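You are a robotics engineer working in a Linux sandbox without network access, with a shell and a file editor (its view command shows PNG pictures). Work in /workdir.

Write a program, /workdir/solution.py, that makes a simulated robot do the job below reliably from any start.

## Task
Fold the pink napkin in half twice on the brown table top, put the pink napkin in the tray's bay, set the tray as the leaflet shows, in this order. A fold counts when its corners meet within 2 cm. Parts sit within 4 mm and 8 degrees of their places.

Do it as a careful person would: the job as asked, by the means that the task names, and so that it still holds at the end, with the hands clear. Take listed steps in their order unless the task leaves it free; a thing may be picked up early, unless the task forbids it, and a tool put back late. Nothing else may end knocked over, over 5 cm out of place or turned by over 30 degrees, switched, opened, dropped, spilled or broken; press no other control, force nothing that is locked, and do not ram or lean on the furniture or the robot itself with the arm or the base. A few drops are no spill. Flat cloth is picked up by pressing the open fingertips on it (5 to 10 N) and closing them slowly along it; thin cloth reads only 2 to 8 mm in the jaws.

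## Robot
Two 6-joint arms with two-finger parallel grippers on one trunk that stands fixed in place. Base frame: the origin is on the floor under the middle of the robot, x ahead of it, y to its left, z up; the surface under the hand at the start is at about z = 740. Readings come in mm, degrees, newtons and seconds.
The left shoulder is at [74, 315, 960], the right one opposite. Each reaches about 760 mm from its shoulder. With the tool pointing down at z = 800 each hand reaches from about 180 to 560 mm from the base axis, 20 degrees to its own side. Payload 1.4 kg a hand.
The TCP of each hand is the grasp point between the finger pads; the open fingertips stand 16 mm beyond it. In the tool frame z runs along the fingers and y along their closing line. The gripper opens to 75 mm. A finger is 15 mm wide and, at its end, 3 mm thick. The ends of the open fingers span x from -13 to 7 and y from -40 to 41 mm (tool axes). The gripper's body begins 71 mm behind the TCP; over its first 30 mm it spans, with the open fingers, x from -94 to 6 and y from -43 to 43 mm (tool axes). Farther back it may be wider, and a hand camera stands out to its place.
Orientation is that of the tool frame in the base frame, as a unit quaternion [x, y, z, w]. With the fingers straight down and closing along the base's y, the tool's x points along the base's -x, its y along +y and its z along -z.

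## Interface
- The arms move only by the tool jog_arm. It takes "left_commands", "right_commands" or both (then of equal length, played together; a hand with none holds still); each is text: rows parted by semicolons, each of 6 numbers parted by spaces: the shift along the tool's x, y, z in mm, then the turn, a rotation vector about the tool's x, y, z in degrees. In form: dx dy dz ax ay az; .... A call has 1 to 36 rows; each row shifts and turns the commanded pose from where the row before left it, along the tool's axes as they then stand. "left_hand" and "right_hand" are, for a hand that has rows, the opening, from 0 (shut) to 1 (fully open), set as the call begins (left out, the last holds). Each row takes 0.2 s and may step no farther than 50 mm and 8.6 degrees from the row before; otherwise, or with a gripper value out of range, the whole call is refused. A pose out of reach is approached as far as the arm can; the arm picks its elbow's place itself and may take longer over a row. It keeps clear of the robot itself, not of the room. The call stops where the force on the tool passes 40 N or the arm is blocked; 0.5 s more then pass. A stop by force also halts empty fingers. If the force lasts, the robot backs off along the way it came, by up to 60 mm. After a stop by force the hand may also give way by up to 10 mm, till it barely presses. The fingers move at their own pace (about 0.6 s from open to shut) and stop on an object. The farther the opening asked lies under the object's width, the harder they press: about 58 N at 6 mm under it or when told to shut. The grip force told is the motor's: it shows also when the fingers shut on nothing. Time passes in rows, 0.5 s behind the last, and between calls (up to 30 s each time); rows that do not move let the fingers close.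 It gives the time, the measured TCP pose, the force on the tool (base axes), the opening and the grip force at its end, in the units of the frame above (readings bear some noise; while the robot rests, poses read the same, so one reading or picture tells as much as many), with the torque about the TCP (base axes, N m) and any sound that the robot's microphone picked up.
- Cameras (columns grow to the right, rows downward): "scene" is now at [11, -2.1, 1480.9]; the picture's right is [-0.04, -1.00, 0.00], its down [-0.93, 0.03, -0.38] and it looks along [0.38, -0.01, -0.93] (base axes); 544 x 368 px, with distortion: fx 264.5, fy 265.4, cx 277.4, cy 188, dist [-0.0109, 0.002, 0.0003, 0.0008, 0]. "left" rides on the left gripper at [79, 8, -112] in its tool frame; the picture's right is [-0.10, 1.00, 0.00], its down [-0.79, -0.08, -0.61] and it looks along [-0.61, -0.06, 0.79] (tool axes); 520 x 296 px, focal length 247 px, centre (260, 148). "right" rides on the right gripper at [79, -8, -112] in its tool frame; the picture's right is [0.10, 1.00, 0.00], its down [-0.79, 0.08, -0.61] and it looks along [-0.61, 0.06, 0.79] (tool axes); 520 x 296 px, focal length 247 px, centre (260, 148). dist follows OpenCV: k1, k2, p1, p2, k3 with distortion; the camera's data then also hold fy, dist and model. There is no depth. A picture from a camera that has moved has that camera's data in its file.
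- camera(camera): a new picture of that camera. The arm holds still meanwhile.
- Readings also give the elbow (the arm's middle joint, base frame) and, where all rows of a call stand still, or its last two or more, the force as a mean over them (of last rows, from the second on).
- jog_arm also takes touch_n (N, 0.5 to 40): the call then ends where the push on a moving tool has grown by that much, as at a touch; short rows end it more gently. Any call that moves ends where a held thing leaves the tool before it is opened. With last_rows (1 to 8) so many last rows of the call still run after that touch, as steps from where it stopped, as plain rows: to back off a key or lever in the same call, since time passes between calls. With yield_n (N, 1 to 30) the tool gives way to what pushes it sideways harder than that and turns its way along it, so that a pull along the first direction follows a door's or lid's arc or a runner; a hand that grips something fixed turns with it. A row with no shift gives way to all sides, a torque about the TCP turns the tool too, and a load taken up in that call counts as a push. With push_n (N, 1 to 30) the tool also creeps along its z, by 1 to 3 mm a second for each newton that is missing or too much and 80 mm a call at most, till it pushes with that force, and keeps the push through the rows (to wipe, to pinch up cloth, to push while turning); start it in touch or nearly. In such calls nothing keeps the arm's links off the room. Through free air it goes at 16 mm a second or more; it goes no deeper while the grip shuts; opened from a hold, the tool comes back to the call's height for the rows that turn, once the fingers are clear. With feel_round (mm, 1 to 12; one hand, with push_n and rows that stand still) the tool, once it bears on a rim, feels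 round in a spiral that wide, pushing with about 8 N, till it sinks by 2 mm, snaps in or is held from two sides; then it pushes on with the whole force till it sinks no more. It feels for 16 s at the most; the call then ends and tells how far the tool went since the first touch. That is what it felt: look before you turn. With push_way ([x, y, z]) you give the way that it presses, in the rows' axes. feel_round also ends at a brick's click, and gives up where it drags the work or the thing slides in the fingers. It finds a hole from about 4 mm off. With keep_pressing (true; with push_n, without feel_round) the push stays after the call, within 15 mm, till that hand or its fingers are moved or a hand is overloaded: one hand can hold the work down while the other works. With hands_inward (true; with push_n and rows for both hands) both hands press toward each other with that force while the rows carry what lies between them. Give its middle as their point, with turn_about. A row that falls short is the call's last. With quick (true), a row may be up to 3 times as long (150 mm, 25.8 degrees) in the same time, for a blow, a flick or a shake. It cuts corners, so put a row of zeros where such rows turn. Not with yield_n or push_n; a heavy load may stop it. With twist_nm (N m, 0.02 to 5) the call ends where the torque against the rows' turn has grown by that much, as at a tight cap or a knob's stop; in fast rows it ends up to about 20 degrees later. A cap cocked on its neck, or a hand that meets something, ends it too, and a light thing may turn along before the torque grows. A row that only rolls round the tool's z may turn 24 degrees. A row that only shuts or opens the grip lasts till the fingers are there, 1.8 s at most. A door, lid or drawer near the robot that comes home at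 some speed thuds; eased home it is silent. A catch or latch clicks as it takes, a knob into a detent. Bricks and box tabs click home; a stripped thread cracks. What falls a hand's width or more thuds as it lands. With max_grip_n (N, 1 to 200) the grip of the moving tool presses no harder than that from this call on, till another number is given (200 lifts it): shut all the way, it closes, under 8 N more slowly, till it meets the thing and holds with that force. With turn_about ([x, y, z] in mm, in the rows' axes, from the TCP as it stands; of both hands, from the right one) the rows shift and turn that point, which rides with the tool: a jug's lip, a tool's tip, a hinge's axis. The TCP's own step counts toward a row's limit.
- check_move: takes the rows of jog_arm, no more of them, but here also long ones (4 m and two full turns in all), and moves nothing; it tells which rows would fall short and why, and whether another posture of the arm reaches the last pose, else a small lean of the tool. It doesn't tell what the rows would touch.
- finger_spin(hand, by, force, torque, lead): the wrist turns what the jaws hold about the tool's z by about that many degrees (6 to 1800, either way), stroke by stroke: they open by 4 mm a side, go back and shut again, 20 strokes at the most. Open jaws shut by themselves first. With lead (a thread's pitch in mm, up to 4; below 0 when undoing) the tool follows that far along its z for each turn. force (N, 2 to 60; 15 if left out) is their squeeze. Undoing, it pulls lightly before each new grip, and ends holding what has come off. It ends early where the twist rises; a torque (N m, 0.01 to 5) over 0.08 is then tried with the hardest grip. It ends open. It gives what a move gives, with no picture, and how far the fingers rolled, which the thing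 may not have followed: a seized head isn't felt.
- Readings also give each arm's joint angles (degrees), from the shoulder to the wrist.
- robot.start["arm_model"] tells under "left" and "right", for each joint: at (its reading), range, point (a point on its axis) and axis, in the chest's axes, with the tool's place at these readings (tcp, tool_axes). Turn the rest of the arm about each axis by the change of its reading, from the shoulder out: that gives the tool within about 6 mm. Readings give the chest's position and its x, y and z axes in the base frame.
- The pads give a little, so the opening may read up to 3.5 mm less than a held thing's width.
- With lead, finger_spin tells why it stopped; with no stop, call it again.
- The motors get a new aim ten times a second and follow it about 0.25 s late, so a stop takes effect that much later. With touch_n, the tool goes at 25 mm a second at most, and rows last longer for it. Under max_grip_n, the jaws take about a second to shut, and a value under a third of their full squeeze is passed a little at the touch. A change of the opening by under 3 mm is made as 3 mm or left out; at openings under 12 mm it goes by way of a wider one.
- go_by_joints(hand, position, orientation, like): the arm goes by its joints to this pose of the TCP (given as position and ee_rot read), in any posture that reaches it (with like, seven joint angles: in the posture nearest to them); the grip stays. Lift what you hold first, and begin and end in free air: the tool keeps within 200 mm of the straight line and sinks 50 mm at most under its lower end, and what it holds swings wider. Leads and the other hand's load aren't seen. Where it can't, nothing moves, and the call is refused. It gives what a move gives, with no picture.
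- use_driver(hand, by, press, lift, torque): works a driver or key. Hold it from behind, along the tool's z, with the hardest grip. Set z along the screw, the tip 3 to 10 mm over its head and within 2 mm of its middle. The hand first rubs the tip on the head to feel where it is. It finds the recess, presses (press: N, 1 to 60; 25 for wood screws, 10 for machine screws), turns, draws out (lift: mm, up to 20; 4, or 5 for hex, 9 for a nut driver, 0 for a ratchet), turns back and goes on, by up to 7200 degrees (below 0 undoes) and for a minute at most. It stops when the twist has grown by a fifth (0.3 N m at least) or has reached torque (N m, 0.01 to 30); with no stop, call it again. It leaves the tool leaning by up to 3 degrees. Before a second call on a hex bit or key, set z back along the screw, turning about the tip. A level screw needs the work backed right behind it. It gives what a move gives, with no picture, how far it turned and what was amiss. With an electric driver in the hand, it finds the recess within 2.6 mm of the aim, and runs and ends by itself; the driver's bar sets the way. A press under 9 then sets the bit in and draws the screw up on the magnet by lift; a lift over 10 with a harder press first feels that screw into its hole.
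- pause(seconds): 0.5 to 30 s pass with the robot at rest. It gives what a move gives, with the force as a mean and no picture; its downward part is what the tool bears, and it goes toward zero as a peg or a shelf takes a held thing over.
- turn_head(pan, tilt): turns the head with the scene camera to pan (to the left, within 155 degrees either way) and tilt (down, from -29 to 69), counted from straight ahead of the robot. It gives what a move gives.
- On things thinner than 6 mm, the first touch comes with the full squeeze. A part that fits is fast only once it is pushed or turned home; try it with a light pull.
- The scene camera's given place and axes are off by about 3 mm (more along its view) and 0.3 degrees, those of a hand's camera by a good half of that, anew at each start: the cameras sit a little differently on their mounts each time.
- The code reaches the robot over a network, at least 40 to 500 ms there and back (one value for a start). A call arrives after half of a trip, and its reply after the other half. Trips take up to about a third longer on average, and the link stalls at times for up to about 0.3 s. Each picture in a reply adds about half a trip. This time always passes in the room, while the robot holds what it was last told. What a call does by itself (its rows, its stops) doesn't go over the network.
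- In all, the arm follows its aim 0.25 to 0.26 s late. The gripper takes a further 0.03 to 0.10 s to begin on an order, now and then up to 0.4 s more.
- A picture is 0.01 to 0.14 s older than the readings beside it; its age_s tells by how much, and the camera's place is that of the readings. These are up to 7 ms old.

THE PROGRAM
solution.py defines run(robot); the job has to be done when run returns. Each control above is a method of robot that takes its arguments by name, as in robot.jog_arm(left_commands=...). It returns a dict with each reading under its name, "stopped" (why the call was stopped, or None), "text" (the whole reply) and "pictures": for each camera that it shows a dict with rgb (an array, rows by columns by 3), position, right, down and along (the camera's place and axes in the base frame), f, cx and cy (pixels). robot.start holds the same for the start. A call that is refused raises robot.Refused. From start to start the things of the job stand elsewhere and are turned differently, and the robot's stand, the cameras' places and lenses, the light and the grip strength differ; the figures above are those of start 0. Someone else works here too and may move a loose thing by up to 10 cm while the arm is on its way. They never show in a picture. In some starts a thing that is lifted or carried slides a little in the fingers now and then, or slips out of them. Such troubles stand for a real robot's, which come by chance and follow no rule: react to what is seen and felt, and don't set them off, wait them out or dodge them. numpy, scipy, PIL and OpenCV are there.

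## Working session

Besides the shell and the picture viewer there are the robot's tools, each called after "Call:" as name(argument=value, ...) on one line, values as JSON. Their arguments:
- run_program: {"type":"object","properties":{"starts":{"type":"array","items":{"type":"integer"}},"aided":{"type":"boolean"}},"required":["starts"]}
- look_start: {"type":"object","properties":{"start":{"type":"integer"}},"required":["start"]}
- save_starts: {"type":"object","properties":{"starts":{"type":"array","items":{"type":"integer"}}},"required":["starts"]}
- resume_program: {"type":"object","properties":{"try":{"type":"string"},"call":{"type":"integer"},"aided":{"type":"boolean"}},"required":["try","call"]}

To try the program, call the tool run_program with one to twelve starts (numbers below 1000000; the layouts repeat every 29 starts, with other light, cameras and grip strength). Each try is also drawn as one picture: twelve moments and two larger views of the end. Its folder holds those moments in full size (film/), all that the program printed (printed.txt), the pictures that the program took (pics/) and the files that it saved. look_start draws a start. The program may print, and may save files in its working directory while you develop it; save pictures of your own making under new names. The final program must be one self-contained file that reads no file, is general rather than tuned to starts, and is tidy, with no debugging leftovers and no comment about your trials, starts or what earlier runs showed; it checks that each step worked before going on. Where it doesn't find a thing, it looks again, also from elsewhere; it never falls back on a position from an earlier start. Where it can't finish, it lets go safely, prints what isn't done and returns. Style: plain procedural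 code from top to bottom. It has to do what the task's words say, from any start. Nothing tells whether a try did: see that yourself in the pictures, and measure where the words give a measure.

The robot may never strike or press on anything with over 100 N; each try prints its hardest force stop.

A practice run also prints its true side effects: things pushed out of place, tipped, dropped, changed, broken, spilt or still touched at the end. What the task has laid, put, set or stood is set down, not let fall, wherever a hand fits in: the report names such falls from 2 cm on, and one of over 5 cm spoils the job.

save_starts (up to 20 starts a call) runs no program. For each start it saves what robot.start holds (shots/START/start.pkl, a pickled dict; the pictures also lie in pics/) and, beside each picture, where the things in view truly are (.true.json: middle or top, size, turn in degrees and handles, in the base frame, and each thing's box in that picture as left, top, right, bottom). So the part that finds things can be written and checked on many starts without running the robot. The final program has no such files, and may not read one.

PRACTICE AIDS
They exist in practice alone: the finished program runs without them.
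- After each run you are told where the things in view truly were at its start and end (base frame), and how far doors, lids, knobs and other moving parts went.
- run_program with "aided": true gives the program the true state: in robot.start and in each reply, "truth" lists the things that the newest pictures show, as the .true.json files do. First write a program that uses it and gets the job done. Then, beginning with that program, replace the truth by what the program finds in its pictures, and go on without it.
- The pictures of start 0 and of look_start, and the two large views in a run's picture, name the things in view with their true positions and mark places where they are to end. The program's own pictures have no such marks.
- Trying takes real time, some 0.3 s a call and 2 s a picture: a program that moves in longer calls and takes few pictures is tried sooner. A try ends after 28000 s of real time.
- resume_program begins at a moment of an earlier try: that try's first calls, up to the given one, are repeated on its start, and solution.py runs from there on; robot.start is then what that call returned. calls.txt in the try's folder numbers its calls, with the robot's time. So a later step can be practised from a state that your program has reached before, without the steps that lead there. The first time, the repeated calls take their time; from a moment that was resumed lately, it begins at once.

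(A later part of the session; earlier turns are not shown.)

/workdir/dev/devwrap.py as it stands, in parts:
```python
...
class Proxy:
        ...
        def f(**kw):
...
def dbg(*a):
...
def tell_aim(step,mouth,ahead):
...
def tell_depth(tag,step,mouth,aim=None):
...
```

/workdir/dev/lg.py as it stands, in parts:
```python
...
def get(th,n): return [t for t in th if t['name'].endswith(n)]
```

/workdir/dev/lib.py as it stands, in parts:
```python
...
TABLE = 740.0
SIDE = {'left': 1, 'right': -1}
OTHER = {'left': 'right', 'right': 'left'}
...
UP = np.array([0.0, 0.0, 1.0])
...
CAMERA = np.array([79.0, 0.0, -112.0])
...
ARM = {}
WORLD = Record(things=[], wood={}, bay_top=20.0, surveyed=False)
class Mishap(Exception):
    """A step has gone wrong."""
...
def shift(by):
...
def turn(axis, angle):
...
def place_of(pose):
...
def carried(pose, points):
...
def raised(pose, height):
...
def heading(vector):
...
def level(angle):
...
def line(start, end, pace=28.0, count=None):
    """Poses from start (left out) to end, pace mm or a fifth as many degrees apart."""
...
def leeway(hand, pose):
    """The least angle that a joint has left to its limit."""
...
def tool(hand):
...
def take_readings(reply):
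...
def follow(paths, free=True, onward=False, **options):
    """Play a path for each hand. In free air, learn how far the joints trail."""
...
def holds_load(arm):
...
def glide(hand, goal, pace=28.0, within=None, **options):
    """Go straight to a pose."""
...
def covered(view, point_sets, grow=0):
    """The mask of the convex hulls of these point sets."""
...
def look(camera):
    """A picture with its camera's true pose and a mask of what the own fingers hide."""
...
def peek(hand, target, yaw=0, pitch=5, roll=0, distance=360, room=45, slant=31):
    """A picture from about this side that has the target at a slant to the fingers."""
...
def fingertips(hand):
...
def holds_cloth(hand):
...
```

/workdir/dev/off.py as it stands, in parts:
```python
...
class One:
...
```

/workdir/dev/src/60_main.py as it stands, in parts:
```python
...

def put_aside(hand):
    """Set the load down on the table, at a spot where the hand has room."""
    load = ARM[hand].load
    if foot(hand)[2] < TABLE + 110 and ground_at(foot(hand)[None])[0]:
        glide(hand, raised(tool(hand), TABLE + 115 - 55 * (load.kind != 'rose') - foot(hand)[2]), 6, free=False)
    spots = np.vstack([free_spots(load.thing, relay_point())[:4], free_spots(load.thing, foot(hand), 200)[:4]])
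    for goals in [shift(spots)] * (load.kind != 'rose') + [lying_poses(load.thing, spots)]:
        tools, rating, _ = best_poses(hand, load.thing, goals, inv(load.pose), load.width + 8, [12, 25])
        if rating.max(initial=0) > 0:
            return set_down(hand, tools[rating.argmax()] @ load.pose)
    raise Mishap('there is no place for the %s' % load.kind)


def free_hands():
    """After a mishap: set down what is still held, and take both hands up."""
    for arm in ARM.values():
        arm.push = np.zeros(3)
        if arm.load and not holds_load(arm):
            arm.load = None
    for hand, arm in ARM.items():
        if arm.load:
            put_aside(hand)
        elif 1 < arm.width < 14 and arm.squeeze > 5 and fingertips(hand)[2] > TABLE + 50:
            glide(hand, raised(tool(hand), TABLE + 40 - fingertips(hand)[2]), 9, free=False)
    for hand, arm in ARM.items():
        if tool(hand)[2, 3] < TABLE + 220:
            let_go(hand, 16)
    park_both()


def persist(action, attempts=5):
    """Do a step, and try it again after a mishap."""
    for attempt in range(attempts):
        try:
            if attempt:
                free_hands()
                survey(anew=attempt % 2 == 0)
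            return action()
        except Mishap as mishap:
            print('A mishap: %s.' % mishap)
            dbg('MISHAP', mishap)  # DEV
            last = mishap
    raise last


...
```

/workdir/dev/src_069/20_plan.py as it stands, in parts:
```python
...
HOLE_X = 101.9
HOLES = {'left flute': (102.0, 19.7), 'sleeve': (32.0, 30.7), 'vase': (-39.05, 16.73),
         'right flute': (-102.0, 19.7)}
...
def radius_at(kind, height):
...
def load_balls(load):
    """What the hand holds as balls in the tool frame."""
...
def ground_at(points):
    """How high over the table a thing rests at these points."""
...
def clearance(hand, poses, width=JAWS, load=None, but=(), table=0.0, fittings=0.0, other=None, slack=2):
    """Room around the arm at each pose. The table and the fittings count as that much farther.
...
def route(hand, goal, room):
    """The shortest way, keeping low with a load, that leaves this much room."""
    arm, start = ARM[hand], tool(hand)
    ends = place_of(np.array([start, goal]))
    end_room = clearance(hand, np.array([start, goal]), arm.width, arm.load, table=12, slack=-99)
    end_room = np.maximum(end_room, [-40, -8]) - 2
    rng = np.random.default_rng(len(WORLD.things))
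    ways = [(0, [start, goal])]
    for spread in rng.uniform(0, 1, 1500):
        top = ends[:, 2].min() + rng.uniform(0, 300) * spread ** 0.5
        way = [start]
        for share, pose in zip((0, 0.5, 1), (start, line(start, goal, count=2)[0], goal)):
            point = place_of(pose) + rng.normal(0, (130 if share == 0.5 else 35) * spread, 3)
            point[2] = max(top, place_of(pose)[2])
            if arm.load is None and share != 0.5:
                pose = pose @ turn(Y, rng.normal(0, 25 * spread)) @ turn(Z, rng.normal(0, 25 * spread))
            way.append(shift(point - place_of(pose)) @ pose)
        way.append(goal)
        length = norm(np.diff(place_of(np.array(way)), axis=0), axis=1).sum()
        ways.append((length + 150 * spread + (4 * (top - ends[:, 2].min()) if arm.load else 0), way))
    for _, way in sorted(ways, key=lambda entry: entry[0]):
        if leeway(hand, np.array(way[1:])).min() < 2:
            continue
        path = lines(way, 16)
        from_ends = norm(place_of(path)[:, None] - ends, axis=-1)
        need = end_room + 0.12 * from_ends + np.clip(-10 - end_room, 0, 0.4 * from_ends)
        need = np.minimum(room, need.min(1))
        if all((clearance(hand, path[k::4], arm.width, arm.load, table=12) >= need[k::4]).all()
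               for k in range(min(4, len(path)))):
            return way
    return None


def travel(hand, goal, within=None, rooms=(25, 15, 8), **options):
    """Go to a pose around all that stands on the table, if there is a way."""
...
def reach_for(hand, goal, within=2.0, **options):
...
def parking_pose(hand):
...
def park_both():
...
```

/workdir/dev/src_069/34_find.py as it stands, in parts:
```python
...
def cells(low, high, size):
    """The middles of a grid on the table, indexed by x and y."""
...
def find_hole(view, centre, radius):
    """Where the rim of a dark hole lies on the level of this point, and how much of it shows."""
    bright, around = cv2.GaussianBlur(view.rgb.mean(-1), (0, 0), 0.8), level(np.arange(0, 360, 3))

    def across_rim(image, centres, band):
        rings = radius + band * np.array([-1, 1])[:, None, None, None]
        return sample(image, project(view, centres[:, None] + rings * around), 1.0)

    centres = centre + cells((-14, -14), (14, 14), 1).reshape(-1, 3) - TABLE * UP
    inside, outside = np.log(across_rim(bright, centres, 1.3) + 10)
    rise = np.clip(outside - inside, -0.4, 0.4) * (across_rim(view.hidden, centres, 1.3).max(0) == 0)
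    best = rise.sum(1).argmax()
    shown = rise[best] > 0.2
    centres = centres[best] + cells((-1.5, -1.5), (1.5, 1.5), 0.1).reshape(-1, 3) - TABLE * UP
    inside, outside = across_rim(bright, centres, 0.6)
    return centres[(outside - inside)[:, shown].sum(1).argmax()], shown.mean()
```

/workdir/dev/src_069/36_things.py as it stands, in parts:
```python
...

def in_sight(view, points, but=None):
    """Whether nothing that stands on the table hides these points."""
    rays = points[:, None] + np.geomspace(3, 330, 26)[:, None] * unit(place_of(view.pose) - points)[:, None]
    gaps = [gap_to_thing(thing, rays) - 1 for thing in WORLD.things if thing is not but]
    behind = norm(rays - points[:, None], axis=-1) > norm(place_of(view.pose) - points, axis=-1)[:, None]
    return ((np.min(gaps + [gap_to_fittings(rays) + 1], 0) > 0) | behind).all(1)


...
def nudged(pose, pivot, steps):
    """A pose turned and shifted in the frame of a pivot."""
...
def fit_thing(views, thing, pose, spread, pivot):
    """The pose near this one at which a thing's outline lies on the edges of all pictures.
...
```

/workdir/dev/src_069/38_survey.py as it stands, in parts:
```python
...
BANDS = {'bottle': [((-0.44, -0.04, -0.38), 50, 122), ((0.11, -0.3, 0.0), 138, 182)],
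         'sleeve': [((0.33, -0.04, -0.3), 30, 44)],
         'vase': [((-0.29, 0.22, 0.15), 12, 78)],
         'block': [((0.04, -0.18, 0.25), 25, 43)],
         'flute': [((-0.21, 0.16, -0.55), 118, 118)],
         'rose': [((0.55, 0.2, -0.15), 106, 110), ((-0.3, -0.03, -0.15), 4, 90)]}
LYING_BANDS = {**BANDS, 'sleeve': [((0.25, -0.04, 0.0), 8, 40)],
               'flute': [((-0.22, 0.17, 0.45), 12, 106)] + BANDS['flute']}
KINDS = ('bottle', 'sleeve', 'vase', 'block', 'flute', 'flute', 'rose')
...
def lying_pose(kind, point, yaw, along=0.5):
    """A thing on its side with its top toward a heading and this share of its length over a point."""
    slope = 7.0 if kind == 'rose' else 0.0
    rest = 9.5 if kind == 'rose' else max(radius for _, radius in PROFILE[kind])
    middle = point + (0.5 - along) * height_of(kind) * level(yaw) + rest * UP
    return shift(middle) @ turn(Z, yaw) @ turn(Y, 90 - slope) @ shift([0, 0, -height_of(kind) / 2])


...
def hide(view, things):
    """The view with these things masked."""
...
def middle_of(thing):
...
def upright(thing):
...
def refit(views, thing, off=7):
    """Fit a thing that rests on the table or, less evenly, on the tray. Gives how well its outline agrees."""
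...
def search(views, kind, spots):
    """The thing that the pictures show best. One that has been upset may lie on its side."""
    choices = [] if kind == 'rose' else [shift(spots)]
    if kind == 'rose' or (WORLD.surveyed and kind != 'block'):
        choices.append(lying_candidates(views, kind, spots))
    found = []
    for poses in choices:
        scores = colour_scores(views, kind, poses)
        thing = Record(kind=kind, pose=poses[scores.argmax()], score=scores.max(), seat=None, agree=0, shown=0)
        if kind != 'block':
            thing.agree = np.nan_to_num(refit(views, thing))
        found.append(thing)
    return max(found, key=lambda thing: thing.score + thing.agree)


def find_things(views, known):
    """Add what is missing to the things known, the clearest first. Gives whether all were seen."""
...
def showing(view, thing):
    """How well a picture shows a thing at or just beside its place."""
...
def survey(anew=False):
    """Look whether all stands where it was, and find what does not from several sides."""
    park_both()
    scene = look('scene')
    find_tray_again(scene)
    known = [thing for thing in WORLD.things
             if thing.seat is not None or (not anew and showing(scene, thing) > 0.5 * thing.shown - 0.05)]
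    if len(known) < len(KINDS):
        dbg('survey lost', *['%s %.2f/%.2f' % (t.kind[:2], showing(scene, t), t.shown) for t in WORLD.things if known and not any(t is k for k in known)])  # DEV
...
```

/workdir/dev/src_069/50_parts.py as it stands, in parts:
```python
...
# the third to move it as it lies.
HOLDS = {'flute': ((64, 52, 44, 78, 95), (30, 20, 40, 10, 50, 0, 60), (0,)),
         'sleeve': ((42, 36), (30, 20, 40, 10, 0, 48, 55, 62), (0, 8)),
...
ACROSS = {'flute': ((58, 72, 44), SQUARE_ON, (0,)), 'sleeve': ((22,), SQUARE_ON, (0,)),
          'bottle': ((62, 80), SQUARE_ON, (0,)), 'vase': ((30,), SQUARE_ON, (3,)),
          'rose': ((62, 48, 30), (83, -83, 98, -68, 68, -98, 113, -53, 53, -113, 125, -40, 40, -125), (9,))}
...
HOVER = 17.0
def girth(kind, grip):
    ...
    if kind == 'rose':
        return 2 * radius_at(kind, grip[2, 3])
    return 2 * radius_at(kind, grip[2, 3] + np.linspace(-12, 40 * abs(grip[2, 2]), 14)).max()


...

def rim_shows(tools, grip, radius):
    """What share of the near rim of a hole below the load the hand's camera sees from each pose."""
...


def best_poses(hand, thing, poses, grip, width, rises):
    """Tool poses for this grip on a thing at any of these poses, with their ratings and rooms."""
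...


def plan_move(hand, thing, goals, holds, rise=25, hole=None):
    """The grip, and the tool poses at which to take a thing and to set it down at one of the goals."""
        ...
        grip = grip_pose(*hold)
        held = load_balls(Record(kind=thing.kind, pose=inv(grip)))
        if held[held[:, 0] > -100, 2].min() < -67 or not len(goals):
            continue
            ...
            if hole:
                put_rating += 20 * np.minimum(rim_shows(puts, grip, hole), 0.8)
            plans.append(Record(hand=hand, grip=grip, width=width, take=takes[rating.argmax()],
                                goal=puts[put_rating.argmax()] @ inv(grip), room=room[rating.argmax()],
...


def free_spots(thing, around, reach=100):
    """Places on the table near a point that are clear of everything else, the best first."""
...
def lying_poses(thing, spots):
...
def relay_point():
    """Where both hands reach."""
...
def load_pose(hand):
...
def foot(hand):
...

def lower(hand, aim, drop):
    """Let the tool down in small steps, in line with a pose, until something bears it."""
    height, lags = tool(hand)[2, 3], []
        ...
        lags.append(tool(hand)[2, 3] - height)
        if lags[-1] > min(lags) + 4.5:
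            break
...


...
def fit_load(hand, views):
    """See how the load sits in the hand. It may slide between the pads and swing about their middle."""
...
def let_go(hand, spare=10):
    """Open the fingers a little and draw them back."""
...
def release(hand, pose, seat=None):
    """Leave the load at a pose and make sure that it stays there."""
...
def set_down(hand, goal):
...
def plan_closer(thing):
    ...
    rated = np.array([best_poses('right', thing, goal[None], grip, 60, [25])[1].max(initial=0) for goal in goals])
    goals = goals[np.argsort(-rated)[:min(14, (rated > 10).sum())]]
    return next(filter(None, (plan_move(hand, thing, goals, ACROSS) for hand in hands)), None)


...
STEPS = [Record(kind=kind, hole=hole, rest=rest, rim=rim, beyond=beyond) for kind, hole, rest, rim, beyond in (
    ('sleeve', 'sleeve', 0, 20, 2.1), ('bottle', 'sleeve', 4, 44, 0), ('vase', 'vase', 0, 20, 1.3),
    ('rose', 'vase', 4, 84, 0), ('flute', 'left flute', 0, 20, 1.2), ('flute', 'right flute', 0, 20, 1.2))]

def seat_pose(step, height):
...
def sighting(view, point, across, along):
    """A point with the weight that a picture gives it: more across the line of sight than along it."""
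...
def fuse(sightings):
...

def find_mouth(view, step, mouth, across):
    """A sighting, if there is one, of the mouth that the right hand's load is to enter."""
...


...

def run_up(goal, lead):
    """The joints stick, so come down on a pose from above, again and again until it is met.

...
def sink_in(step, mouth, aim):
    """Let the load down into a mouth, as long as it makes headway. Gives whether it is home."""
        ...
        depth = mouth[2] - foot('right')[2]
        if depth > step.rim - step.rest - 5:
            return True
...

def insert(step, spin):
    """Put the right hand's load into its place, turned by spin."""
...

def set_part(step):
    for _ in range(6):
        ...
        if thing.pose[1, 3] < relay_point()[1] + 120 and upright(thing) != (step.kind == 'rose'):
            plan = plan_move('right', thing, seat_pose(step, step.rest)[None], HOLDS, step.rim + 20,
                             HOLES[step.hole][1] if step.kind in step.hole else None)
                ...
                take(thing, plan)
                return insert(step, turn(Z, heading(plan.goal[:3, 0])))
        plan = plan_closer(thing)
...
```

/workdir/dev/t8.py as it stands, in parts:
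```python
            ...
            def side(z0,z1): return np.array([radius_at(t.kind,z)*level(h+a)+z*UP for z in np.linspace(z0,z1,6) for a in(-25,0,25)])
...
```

```bash
cd /workdir/dev; python3 - <<'E'
def edit(p):
    global s,P
    P='src/'+p;s=open(P).read()
def save(): open(P,'w').write(s)
def rep(a,b,n=1):
    global s
    assert s.count(a)==n,(a,s.count(a))
    s=s.replace(a,b)
def block(a,b,new):
    global s
    i=s.index(a);j=s.index(b,i) if b else len(s)
    s=s[:i]+new+s[j:]

edit('20_plan.py')
rep('''    rng = np.random.default_rng(len(WORLD.things))
''','''    rng, slack = np.random.default_rng(len(WORLD.things)), min(2, leeway(hand, start) - 1)
''')
rep('''        if leeway(hand, np.array(way[1:])).min() < 2:''','''        if leeway(hand, np.array(way[1:])).min() < slack:''')
rep('''arm.load, table=12) >= need[k::4]).all()''','''arm.load, table=12, slack=slack) >= need[k::4]).all()''')
save()

edit('34_find.py')
rep('cells((-14, -14), (14, 14), 1)','cells((-18, -18), (18, 18), 1)')
save()

edit('36_things.py')
rep('''def in_sight(view, points, but=None):
    """Whether nothing that stands on the table hides these points."""
''','''def in_sight(view, points, but=None, also=()):
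    """Whether nothing that stands on the table hides these points."""
''')
rep('for thing in WORLD.things if thing is not but]','for thing in [*WORLD.things, *also] if thing is not but]')
save()

edit('38_survey.py')
rep('''               'flute': [((-0.22, 0.17, 0.45), 12, 106)] + BANDS['flute']}''','''               'flute': [((-0.15, 0.09, 0.47), 12, 106)]}''')
rep("slope = 7.0 if kind == 'rose' else 0.0","slope = {'rose': 7.0, 'flute': 3.0}.get(kind, 0.0)")
rep('''        thing = Record(kind=kind, pose=poses[scores.argmax()], score=scores.max(), seat=None, agree=0, shown=0)
        if kind != 'block':
            thing.agree = np.nan_to_num(refit(views, thing))
        found.append(thing)
    return''','''        thing = Record(kind=kind, pose=poses[scores.argmax()], score=scores.max(), seat=None, agree=0, shown=0)
        found.append(thing)
        if kind in ('flute', 'sleeve') and not upright(thing):
            reversed_pose = nudged(thing.pose, shift(middle_of(thing)), np.array([0, 0, 0, 0, 0, 180.0]))
            found.append(Record(**{**vars(thing), 'pose': reversed_pose}))
    for thing in found * (kind != 'block'):
        thing.agree = np.nan_to_num(refit(views, thing))
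    return''')
rep('''    known = [thing for thing in WORLD.things
             if thing.seat is not None or (not anew and showing(scene, thing) > 0.5 * thing.shown - 0.05)]
''','''    doubted = [kind for kind in KINDS if anew and (kind != 'block' or not WORLD.surveyed)]
    known = [thing for thing in WORLD.things if thing.seat is not None
             or (thing.kind not in doubted and showing(scene, thing) > 0.5 * thing.shown - 0.05)]
''')
save()

edit('50_parts.py')
rep("""{'flute': ((64, 52, 44, 78, 95), (30, 20, 40, 10, 50, 0, 60), (0,)),""","""{'flute': ((58, 50, 66, 78), (35, 40, 30, 45, 20, 50, 60, 10), (0,)),""")
rep('''        return 2 * radius_at(kind, grip[2, 3])
''','''        return 30.0 if grip[2, 3] > 95 else 2 * radius_at(kind, 0)
''')
block('def rim_shows(','def best_poses(','''def rim_shows(poses, load, middle, radius):
    """What share of a hole's rim the hand's camera sees from each pose, past its load and all else."""
    rim, shares = middle + radius * level(np.arange(0, 360, 15)), []
    for pose in poses:
        rays = carried(inv(pose), rim) - CAMERA
        seen = in_sight(Record(pose=pose @ shift(CAMERA)), rim + UP, also=[Record(kind=load.kind, pose=pose @ load.pose)])
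        shares.append((seen & (np.arctan2(-rays[:, 0], rays[:, 2]) > np.radians(7.5))).mean())
    return np.array(shares)


''')
rep('''        held = load_balls(Record(kind=thing.kind, pose=inv(grip)))
''','''        load = Record(kind=thing.kind, pose=inv(grip))
        held = load_balls(load)
''')
rep('''                put_rating += 20 * np.minimum(rim_shows(puts, grip, hole), 0.8)
''','''                shows = rim_shows(raised(puts, 20 + HOVER), load, place_of(goals[0]) + 20 * UP, hole)
                put_rating += 30 * np.minimum(shows, 0.4)
''')
rep('''def lower(hand, aim, drop):
    """Let the tool down in small steps, in line with a pose, until something bears it."""''','''def lower(hand, aim, drop, lag=4.5):
    """Let the tool down in small steps, in line with a pose, until it lags because something bears it."""''')
rep('min(lags) + 4.5:','min(lags) + lag:')
rep('''    goals = goals[np.argsort(-rated)[:min(14, (rated > 10).sum())]]
    return next(filter(None, (plan_move(hand, thing, goals, ACROSS) for hand in hands)), None)
''','''    choices = [goals[np.argsort(-rated)[:min(14, (rated > 10).sum())]]]
    if norm((middle_of(thing) - relay_point())[:2]) > 100:
        choices.append(goals)
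    return next(filter(None, (plan_move(hand, thing, goals, ACROSS) for goals in choices for hand in hands)), None)
''')
rep("('rose', 'vase', 4, 84, 0)","('rose', 'vase', 14, 84, 0)")
block('def find_mouth(','def run_up(','''def without_load(view, lift=0.0):
    return hide(view, [Record(kind=ARM['right'].load.kind, pose=raised(load_pose('right'), lift))])


def see_hole(step, mouth):
    """Fit the right hand's load and find its hole, in one picture. Also gives how much of the rim shows.

    The rim is masked while the load is fitted, or it would pass for the load's foot.
    """
    view, radius = look('right'), HOLES[step.hole][1]
    rail = hide(view, WORLD.things)
    point, share = find_hole(without_load(rail, 10), mouth, radius)
    rim = covered(view, point + radius * level(np.arange(0, 360, 12)[:, None] + [0, 12]), 2)
    view.hidden = view.hidden | (rim & ~without_load(rail, 10).hidden & (share > 0.14))
    fit_load('right', [view])
    point, share = find_hole(without_load(rail), mouth, radius)
    dbg('  hole %.2f' % share, point - mouth)  # DEV
    return sighting(view, point, 0.4, 50), share


def sight_hole(step, mouth, seen):
    """A list with the best sighting of a hole so far. Where too little of it shows, look from aside."""
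    sight, share = see_hole(step, mouth)
    if share > 0.3 or (seen and share > 0.14 and norm(sight[0] - mouth) < 5):
        return [sight]
    if seen:
        return seen
    load, start = ARM['right'].load, tool('right')
    offsets = np.array(list(product((0, 15, 28), (-36, -22, 22, 36), (0, 14))))
    poses = shift(offsets @ turn(Z, heading(start[:3, 2]))[:3, :3].T) @ start
    room = clearance('right', poses, load.width, load, table=13)
    rating = rim_shows(poses, load, mouth, HOLES[step.hole][1]) - 0.002 * norm(offsets, axis=1)
    sights = [(share, sight)]
    for pose in poses[room > 4][np.argsort(-rating[room > 4])[:2]]:
        glide('right', pose, 8)
        sights.append(see_hole(step, mouth)[::-1])
        glide('right', start, 8)
        if sights[-1][0] > 0.3:
            break
    share, sight = max(sights, key=lambda entry: entry[0])
    if share < 0.14:
        raise Mishap('the place for the %s is not to be seen' % step.kind)
    return [sight]


def sight_holder(step, mouth, seen):
    """A list with the best sighting so far of the mouth of the sleeve or the vase.

    The left hand looks on from the side. The load in its picture tells how the two arms differ.
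    """
    load, views = ARM['right'].load, [look('right'), look('left')]
    view, holder = views[1], next(thing for thing in WORLD.things if thing.kind == step.hole)
    view.hidden |= covered(view, [carried(tool('right'), np.array(list(product((-22, 22), repeat=3))))])
    pose, agree = fit_thing([view], load, load_pose('right'), [6, 6, 6, 2, 4, 2], tool('right'))
    dbg('  watch %.2f' % agree, place_of(pose) - foot('right'))  # DEV
    if not agree > 0.3:
        fit_load('right', views[:1])
        return seen
    offset = place_of(tool('right') - pose @ inv(load.pose))
    view.pose = shift(offset) @ view.pose
    fit_load('right', views)
    fits = [fit_thing([without_load(view)], holder, shift(guess - step.rim * UP), [6, 6, 5, 0.7, 0.7, 0.7], shift(guess))
            for guess in (mouth, place_of(seat_pose(step, step.rim)) + offset)]
    pose, agree = max(fits, key=lambda fit: np.nan_to_num(fit[1]))
    dbg('  holder %.2f' % agree, place_of(pose @ shift(step.rim * UP)) - mouth)  # DEV
    return [sighting(view, place_of(pose @ shift(step.rim * UP)), 0.4, 6)] if agree > 0.22 else seen


''')
rep('''        if depth > step.rim - step.rest - 5:''','''        if depth > 0.75 * (step.rim - step.rest) + 3 * (step.kind == 'bottle'):''')
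block('def insert(','def set_part(','''def roomy_spin(step, mouth, spin):
    """This spin of the load, or the nearest other one, at which the hand has room all the way in."""
    load, way = ARM['right'].load, shift(mouth + np.outer((step.rest - step.rim, 0, HOVER), UP))
    for change in (0, 10, -10, 20, -20, 30, -30):
        room = clearance('right', way @ turn(Z, spin + change) @ inv(load.pose), load.width, table=13, fittings=12)
        if room.min() > (0 if change else -4):
            return spin + change
    raise Mishap('the %s has swung too far in the fingers' % step.kind)


def insert(step, spin):
    """Put the right hand's load into its place, turned about its own axis by spin."""
    load, into_rail = ARM['right'].load, step.kind in step.hole
    mouth = place_of(seat_pose(step, step.rim))
    known, seen, felt, lead, tries = [(mouth, np.eye(3) / 7 ** 2)], [], [], np.zeros(3), 0

    def over(point, height):
        return shift(point + height * UP) @ turn(Z, spin) @ inv(load.pose)

    reach_for('right', over(mouth, HOVER + 3), 3)
    for attempt in range(9):
        if not into_rail and (attempt == 0 or not seen):
            peek('left', mouth + 10 * UP, (0, -25, 25)[attempt % 3], 45, distance=270, room=35, slant=22)
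        seen = (sight_hole if into_rail else sight_holder)(step, mouth, seen)
        mouth, ahead = fuse(known + seen + felt), level(heading(tool('right')[:3, 2]))
        tell_aim(step, mouth, ahead)  # DEV
        spin, before = roomy_spin(step, mouth, spin), spin
        if spin != before or (not seen and attempt < 2):
            dbg('  spin', spin - before)  # DEV
        elif into_rail and (not felt or attempt == 5):
            glide('right', over(mouth - 10 * ahead, 9), 4, free=False)
            lower('right', over(mouth - 10 * ahead, 0), 22, lag=7.5)
            tell_depth('touch', step, mouth)  # DEV
            felt = [(foot('right'), np.outer(UP, UP) / 0.3 ** 2)]
            mouth = fuse(known + seen + felt)
        else:
            # The left camera tells least along its line of sight, so that is where to search.
            search_way = level(heading(mouth - place_of(tool('left')))) * (not into_rail)
            aim = shift(mouth + step.beyond * ahead + (0, 4, -4, 8, -8)[tries % 5] * search_way) @ turn(Z, spin)
            lead, tries = run_up(raised(aim, 7), lead), tries + 1
            if sink_in(step, mouth, shift(lead) @ aim):
                seat = seat_pose(step, step.rest)
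                return release('right', seat, inv(WORLD.tray) @ seat)
        glide('right', raised(tool('right'), mouth[2] + HOVER - foot('right')[2]), 5, free=False)
        glide('right', over(mouth, HOVER), 5, within=4)
    raise Mishap('the %s does not go in' % step.kind)


''')
rep('HOLDS, step.rim + 20,','HOLDS, step.rim - step.rest + 40,')
rep('return insert(step, turn(Z, heading(plan.goal[:3, 0])))','return insert(step, heading(plan.goal[:3, 0]))')
save()

edit('60_main.py')
block('def put_aside(','def persist(','''def put_aside(hand):
    """Set the load down on the table, at a spot where the hand has room, or else where it is."""
    load = ARM[hand].load
    if foot(hand)[2] < TABLE + 110 and ground_at(foot(hand)[None])[0]:
        glide(hand, raised(tool(hand), TABLE + 115 - 55 * (load.kind != 'rose') - foot(hand)[2]), 6, free=False)
    spots = np.vstack([free_spots(load.thing, relay_point())[:4], free_spots(load.thing, foot(hand), 200)[:4]])
    for goals in [shift(spots)] * (load.kind != 'rose') + [lying_poses(load.thing, spots)]:
        tools, rating, _ = best_poses(hand, load.thing, goals, inv(load.pose), load.width + 8, [12, 25])
        for pose in tools[rating > 0][np.argsort(-rating[rating > 0])[:9:4]]:
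            if travel(hand, raised(pose, 16)):
                return set_down(hand, pose @ load.pose)
    lower(hand, tool(hand), tool(hand)[2, 3] - TABLE)
    release(hand, load_pose(hand))


def free_hands():
    """After a mishap: set down what is still held, and take both hands up."""
    take_readings(WORLD.robot.pause(seconds=1))
    for arm in ARM.values():
        arm.push = np.zeros(3)
        if arm.load and not holds_load(arm):
            arm.load = None
    empty = [hand for hand in SIDE if ARM[hand].load is None]
    hanging = {hand: line(tool(hand), raised(tool(hand), TABLE + 40 - fingertips(hand)[2]), 9) for hand in empty
               if holds_cloth(hand) and ARM[hand].squeeze > 5 and fingertips(hand)[2] > TABLE + 50}
    if hanging:
        follow(hanging, free=False)
    for hand in empty:
        if tool(hand)[2, 3] < TABLE + 220:
            let_go(hand, 16)
    for hand in set(SIDE) - set(empty):
        travel(OTHER[hand], parking_pose(OTHER[hand]))
        put_aside(hand)
    park_both()


''')
rep('def persist(action, attempts=5):','def persist(action, attempts=8):')
save()
E
./build.sh dev; cat > t51.py <<'E'
from off import *
L.tell_aim=lambda *a:0
for run,ns in (('069_start2',(555,593,664,735)),('069_start155',(696,767)),('069_start18',(562,736))):
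    log=load(run);vs={v.n:v for v in views(run,'right')}
    for n in ns:
        v=vs[min(vs,key=lambda k:abs(k-n))]
        ck=max(k for k in range(4,10) if __import__('os').path.exists(f'../runs/{run}/ck_{k}.pkl') and pickle.load(open(f'../runs/{run}/ck_{k}.pkl','rb'))[0]<v.n)
        _,arm,w,t=pickle.load(open(f'../runs/{run}/ck_{ck}.pkl','rb'));vars(WORLD).update(w);ARM.update(copy.deepcopy(v.arm))
        WORLD.things=[t for t in w['things'] if t.seat is not None];step=STEPS[ck-4]
        if not ARM['right'].load: continue
        WORLD.robot=One(log[v.n][2]);mouth=place_of(seat_pose(step,step.rim))
        print(run,v.n,step.hole,'pred %.2f'%rim_shows(tool('right')[None],ARM['right'].load,mouth,HOLES[step.hole][1])[0])
        s,sh=see_hole(step,mouth)
        T=[x for x in v.truth if 'tray' in x['name']];F=[x for x in v.truth if 'flute' in x['name']]
        if T and F:
            T=T[0];hole=place_of(shift([*T['centre'][:2],TABLE])@turn(Z,T['yaw']+90)@shift([HOLE_X,HOLES[step.hole][0],28]))
            est=load_pose('right');f=min(F,key=lambda x:norm(np.array(x['centre'])-place_of(est)-59*UP))
            print('    rel err',(foot('right')-s[0])-(np.array(f['centre'])-59*est[:3,2]-hole))
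E
python3 t51.py
```

```text
069_start2 555 left flute pred 0.62
  load 0.83 1 [ 0.1 -0.4  3.4] tilt [-0.5  0. ]
  hole 0.53 [ 2.  -8.5  0. ]Traceback (most recent call last):
  File "/workdir/dev/t51.py", line 16, in <module>
    T=T[0];hole=place_of(shift([*T['centre'][:2],TABLE])@turn(Z,T['yaw']+90)@shift([HOLE_X,HOLES[step.hole][0],28]))
                                 ~^^^^^^^^^^
KeyError: 'centre'
```

```bash
cd /workdir/dev; sed -i "s/T=\[x for x in v.truth if 'tray' in x\['name'\]\]/T=[x for x in v.truth if x['name'].split()[-1]=='tray']/" t51.py; python3 t51.py
```

```text
069_start2 555 left flute pred 0.62
  load 0.83 1 [ 0.1 -0.4  3.4] tilt [-0.5  0. ]
  hole 0.53 [ 2.  -8.5  0. ]
    rel err [-0.   0.9  2.3]
069_start2 593 left flute pred 0.67
  load 0.81 1 [-1.5  1.4  3.7] tilt [ 0.5 -0.5]
  hole 0.50 [ 2.  -8.2  0. ]
    rel err [0.2 0.2 2.3]
069_start2 664 left flute pred 0.58
  load 0.85 1 [ -2.   -2.3 -13.3] tilt [1.3 0.7]
  hole 0.17 [ 2.9 -8.4  0. ]
    rel err [-1.2  3.2  3.2]
069_start2 735 right flute pred 0.50
  load 0.86 1 [-0.1 -0.5  1.9] tilt [ 0.2 -0.3]
  hole 0.12 [ 1.5 18.4  0. ]
    rel err [  8.1 -25.    6.4]
069_start155 696 left flute pred 0.54
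  load 0.79 1 [-1.2  2.8  3.2] tilt [-0.1 -1.2]
  hole 0.53 [ 0.  -4.6  0. ]
    rel err [0.4 0.1 2.9]
069_start155 767 right flute pred 0.58
  load 0.59 1 [-0.1 -2.9  1.1] tilt [-0.5  1.2]
  hole 0.54 [ 3.8 -2.9  0. ]
    rel err [-0.7  1.6  2.3]
069_start18 562 left flute pred 0.71
  load 0.87 1 [ -1.8  -1.1 -12.2] tilt [0.8 0.5]
  hole 0.12 [  1.9 -10.5   0. ]
    rel err [-1.1  1.5  4.4]
069_start18 736 right flute pred 0.33
  load 0.69 1 [ 2.4 -2.5  1.9] tilt [-0.6  1.2]
  hole 0.27 [7.2 4.7 0. ]
    rel err [-1.2 -1.2  0.6]
```

```bash
cd /workdir/dev; python3 - <<'E'
p='src/50_parts.py';s=open(p).read()
a="load, start = ARM['right'].load, tool('right')\n    offsets"
assert a in s
s=s.replace(a,"load, start = ARM['right'].load, raised(tool('right'), mouth[2] + HOVER - foot('right')[2])\n    offsets")
open(p,'w').write(s)
E
./exp.sh "" none.py "STOP=99"; cat none.py; python3 -m pyflakes lib.py 2>/dev/null | grep -v "undefined name '\(dbg\|r4\|tell_\|checkpoint\|show_plan\|I\|C\)" | head
```

```text
(no output)
```

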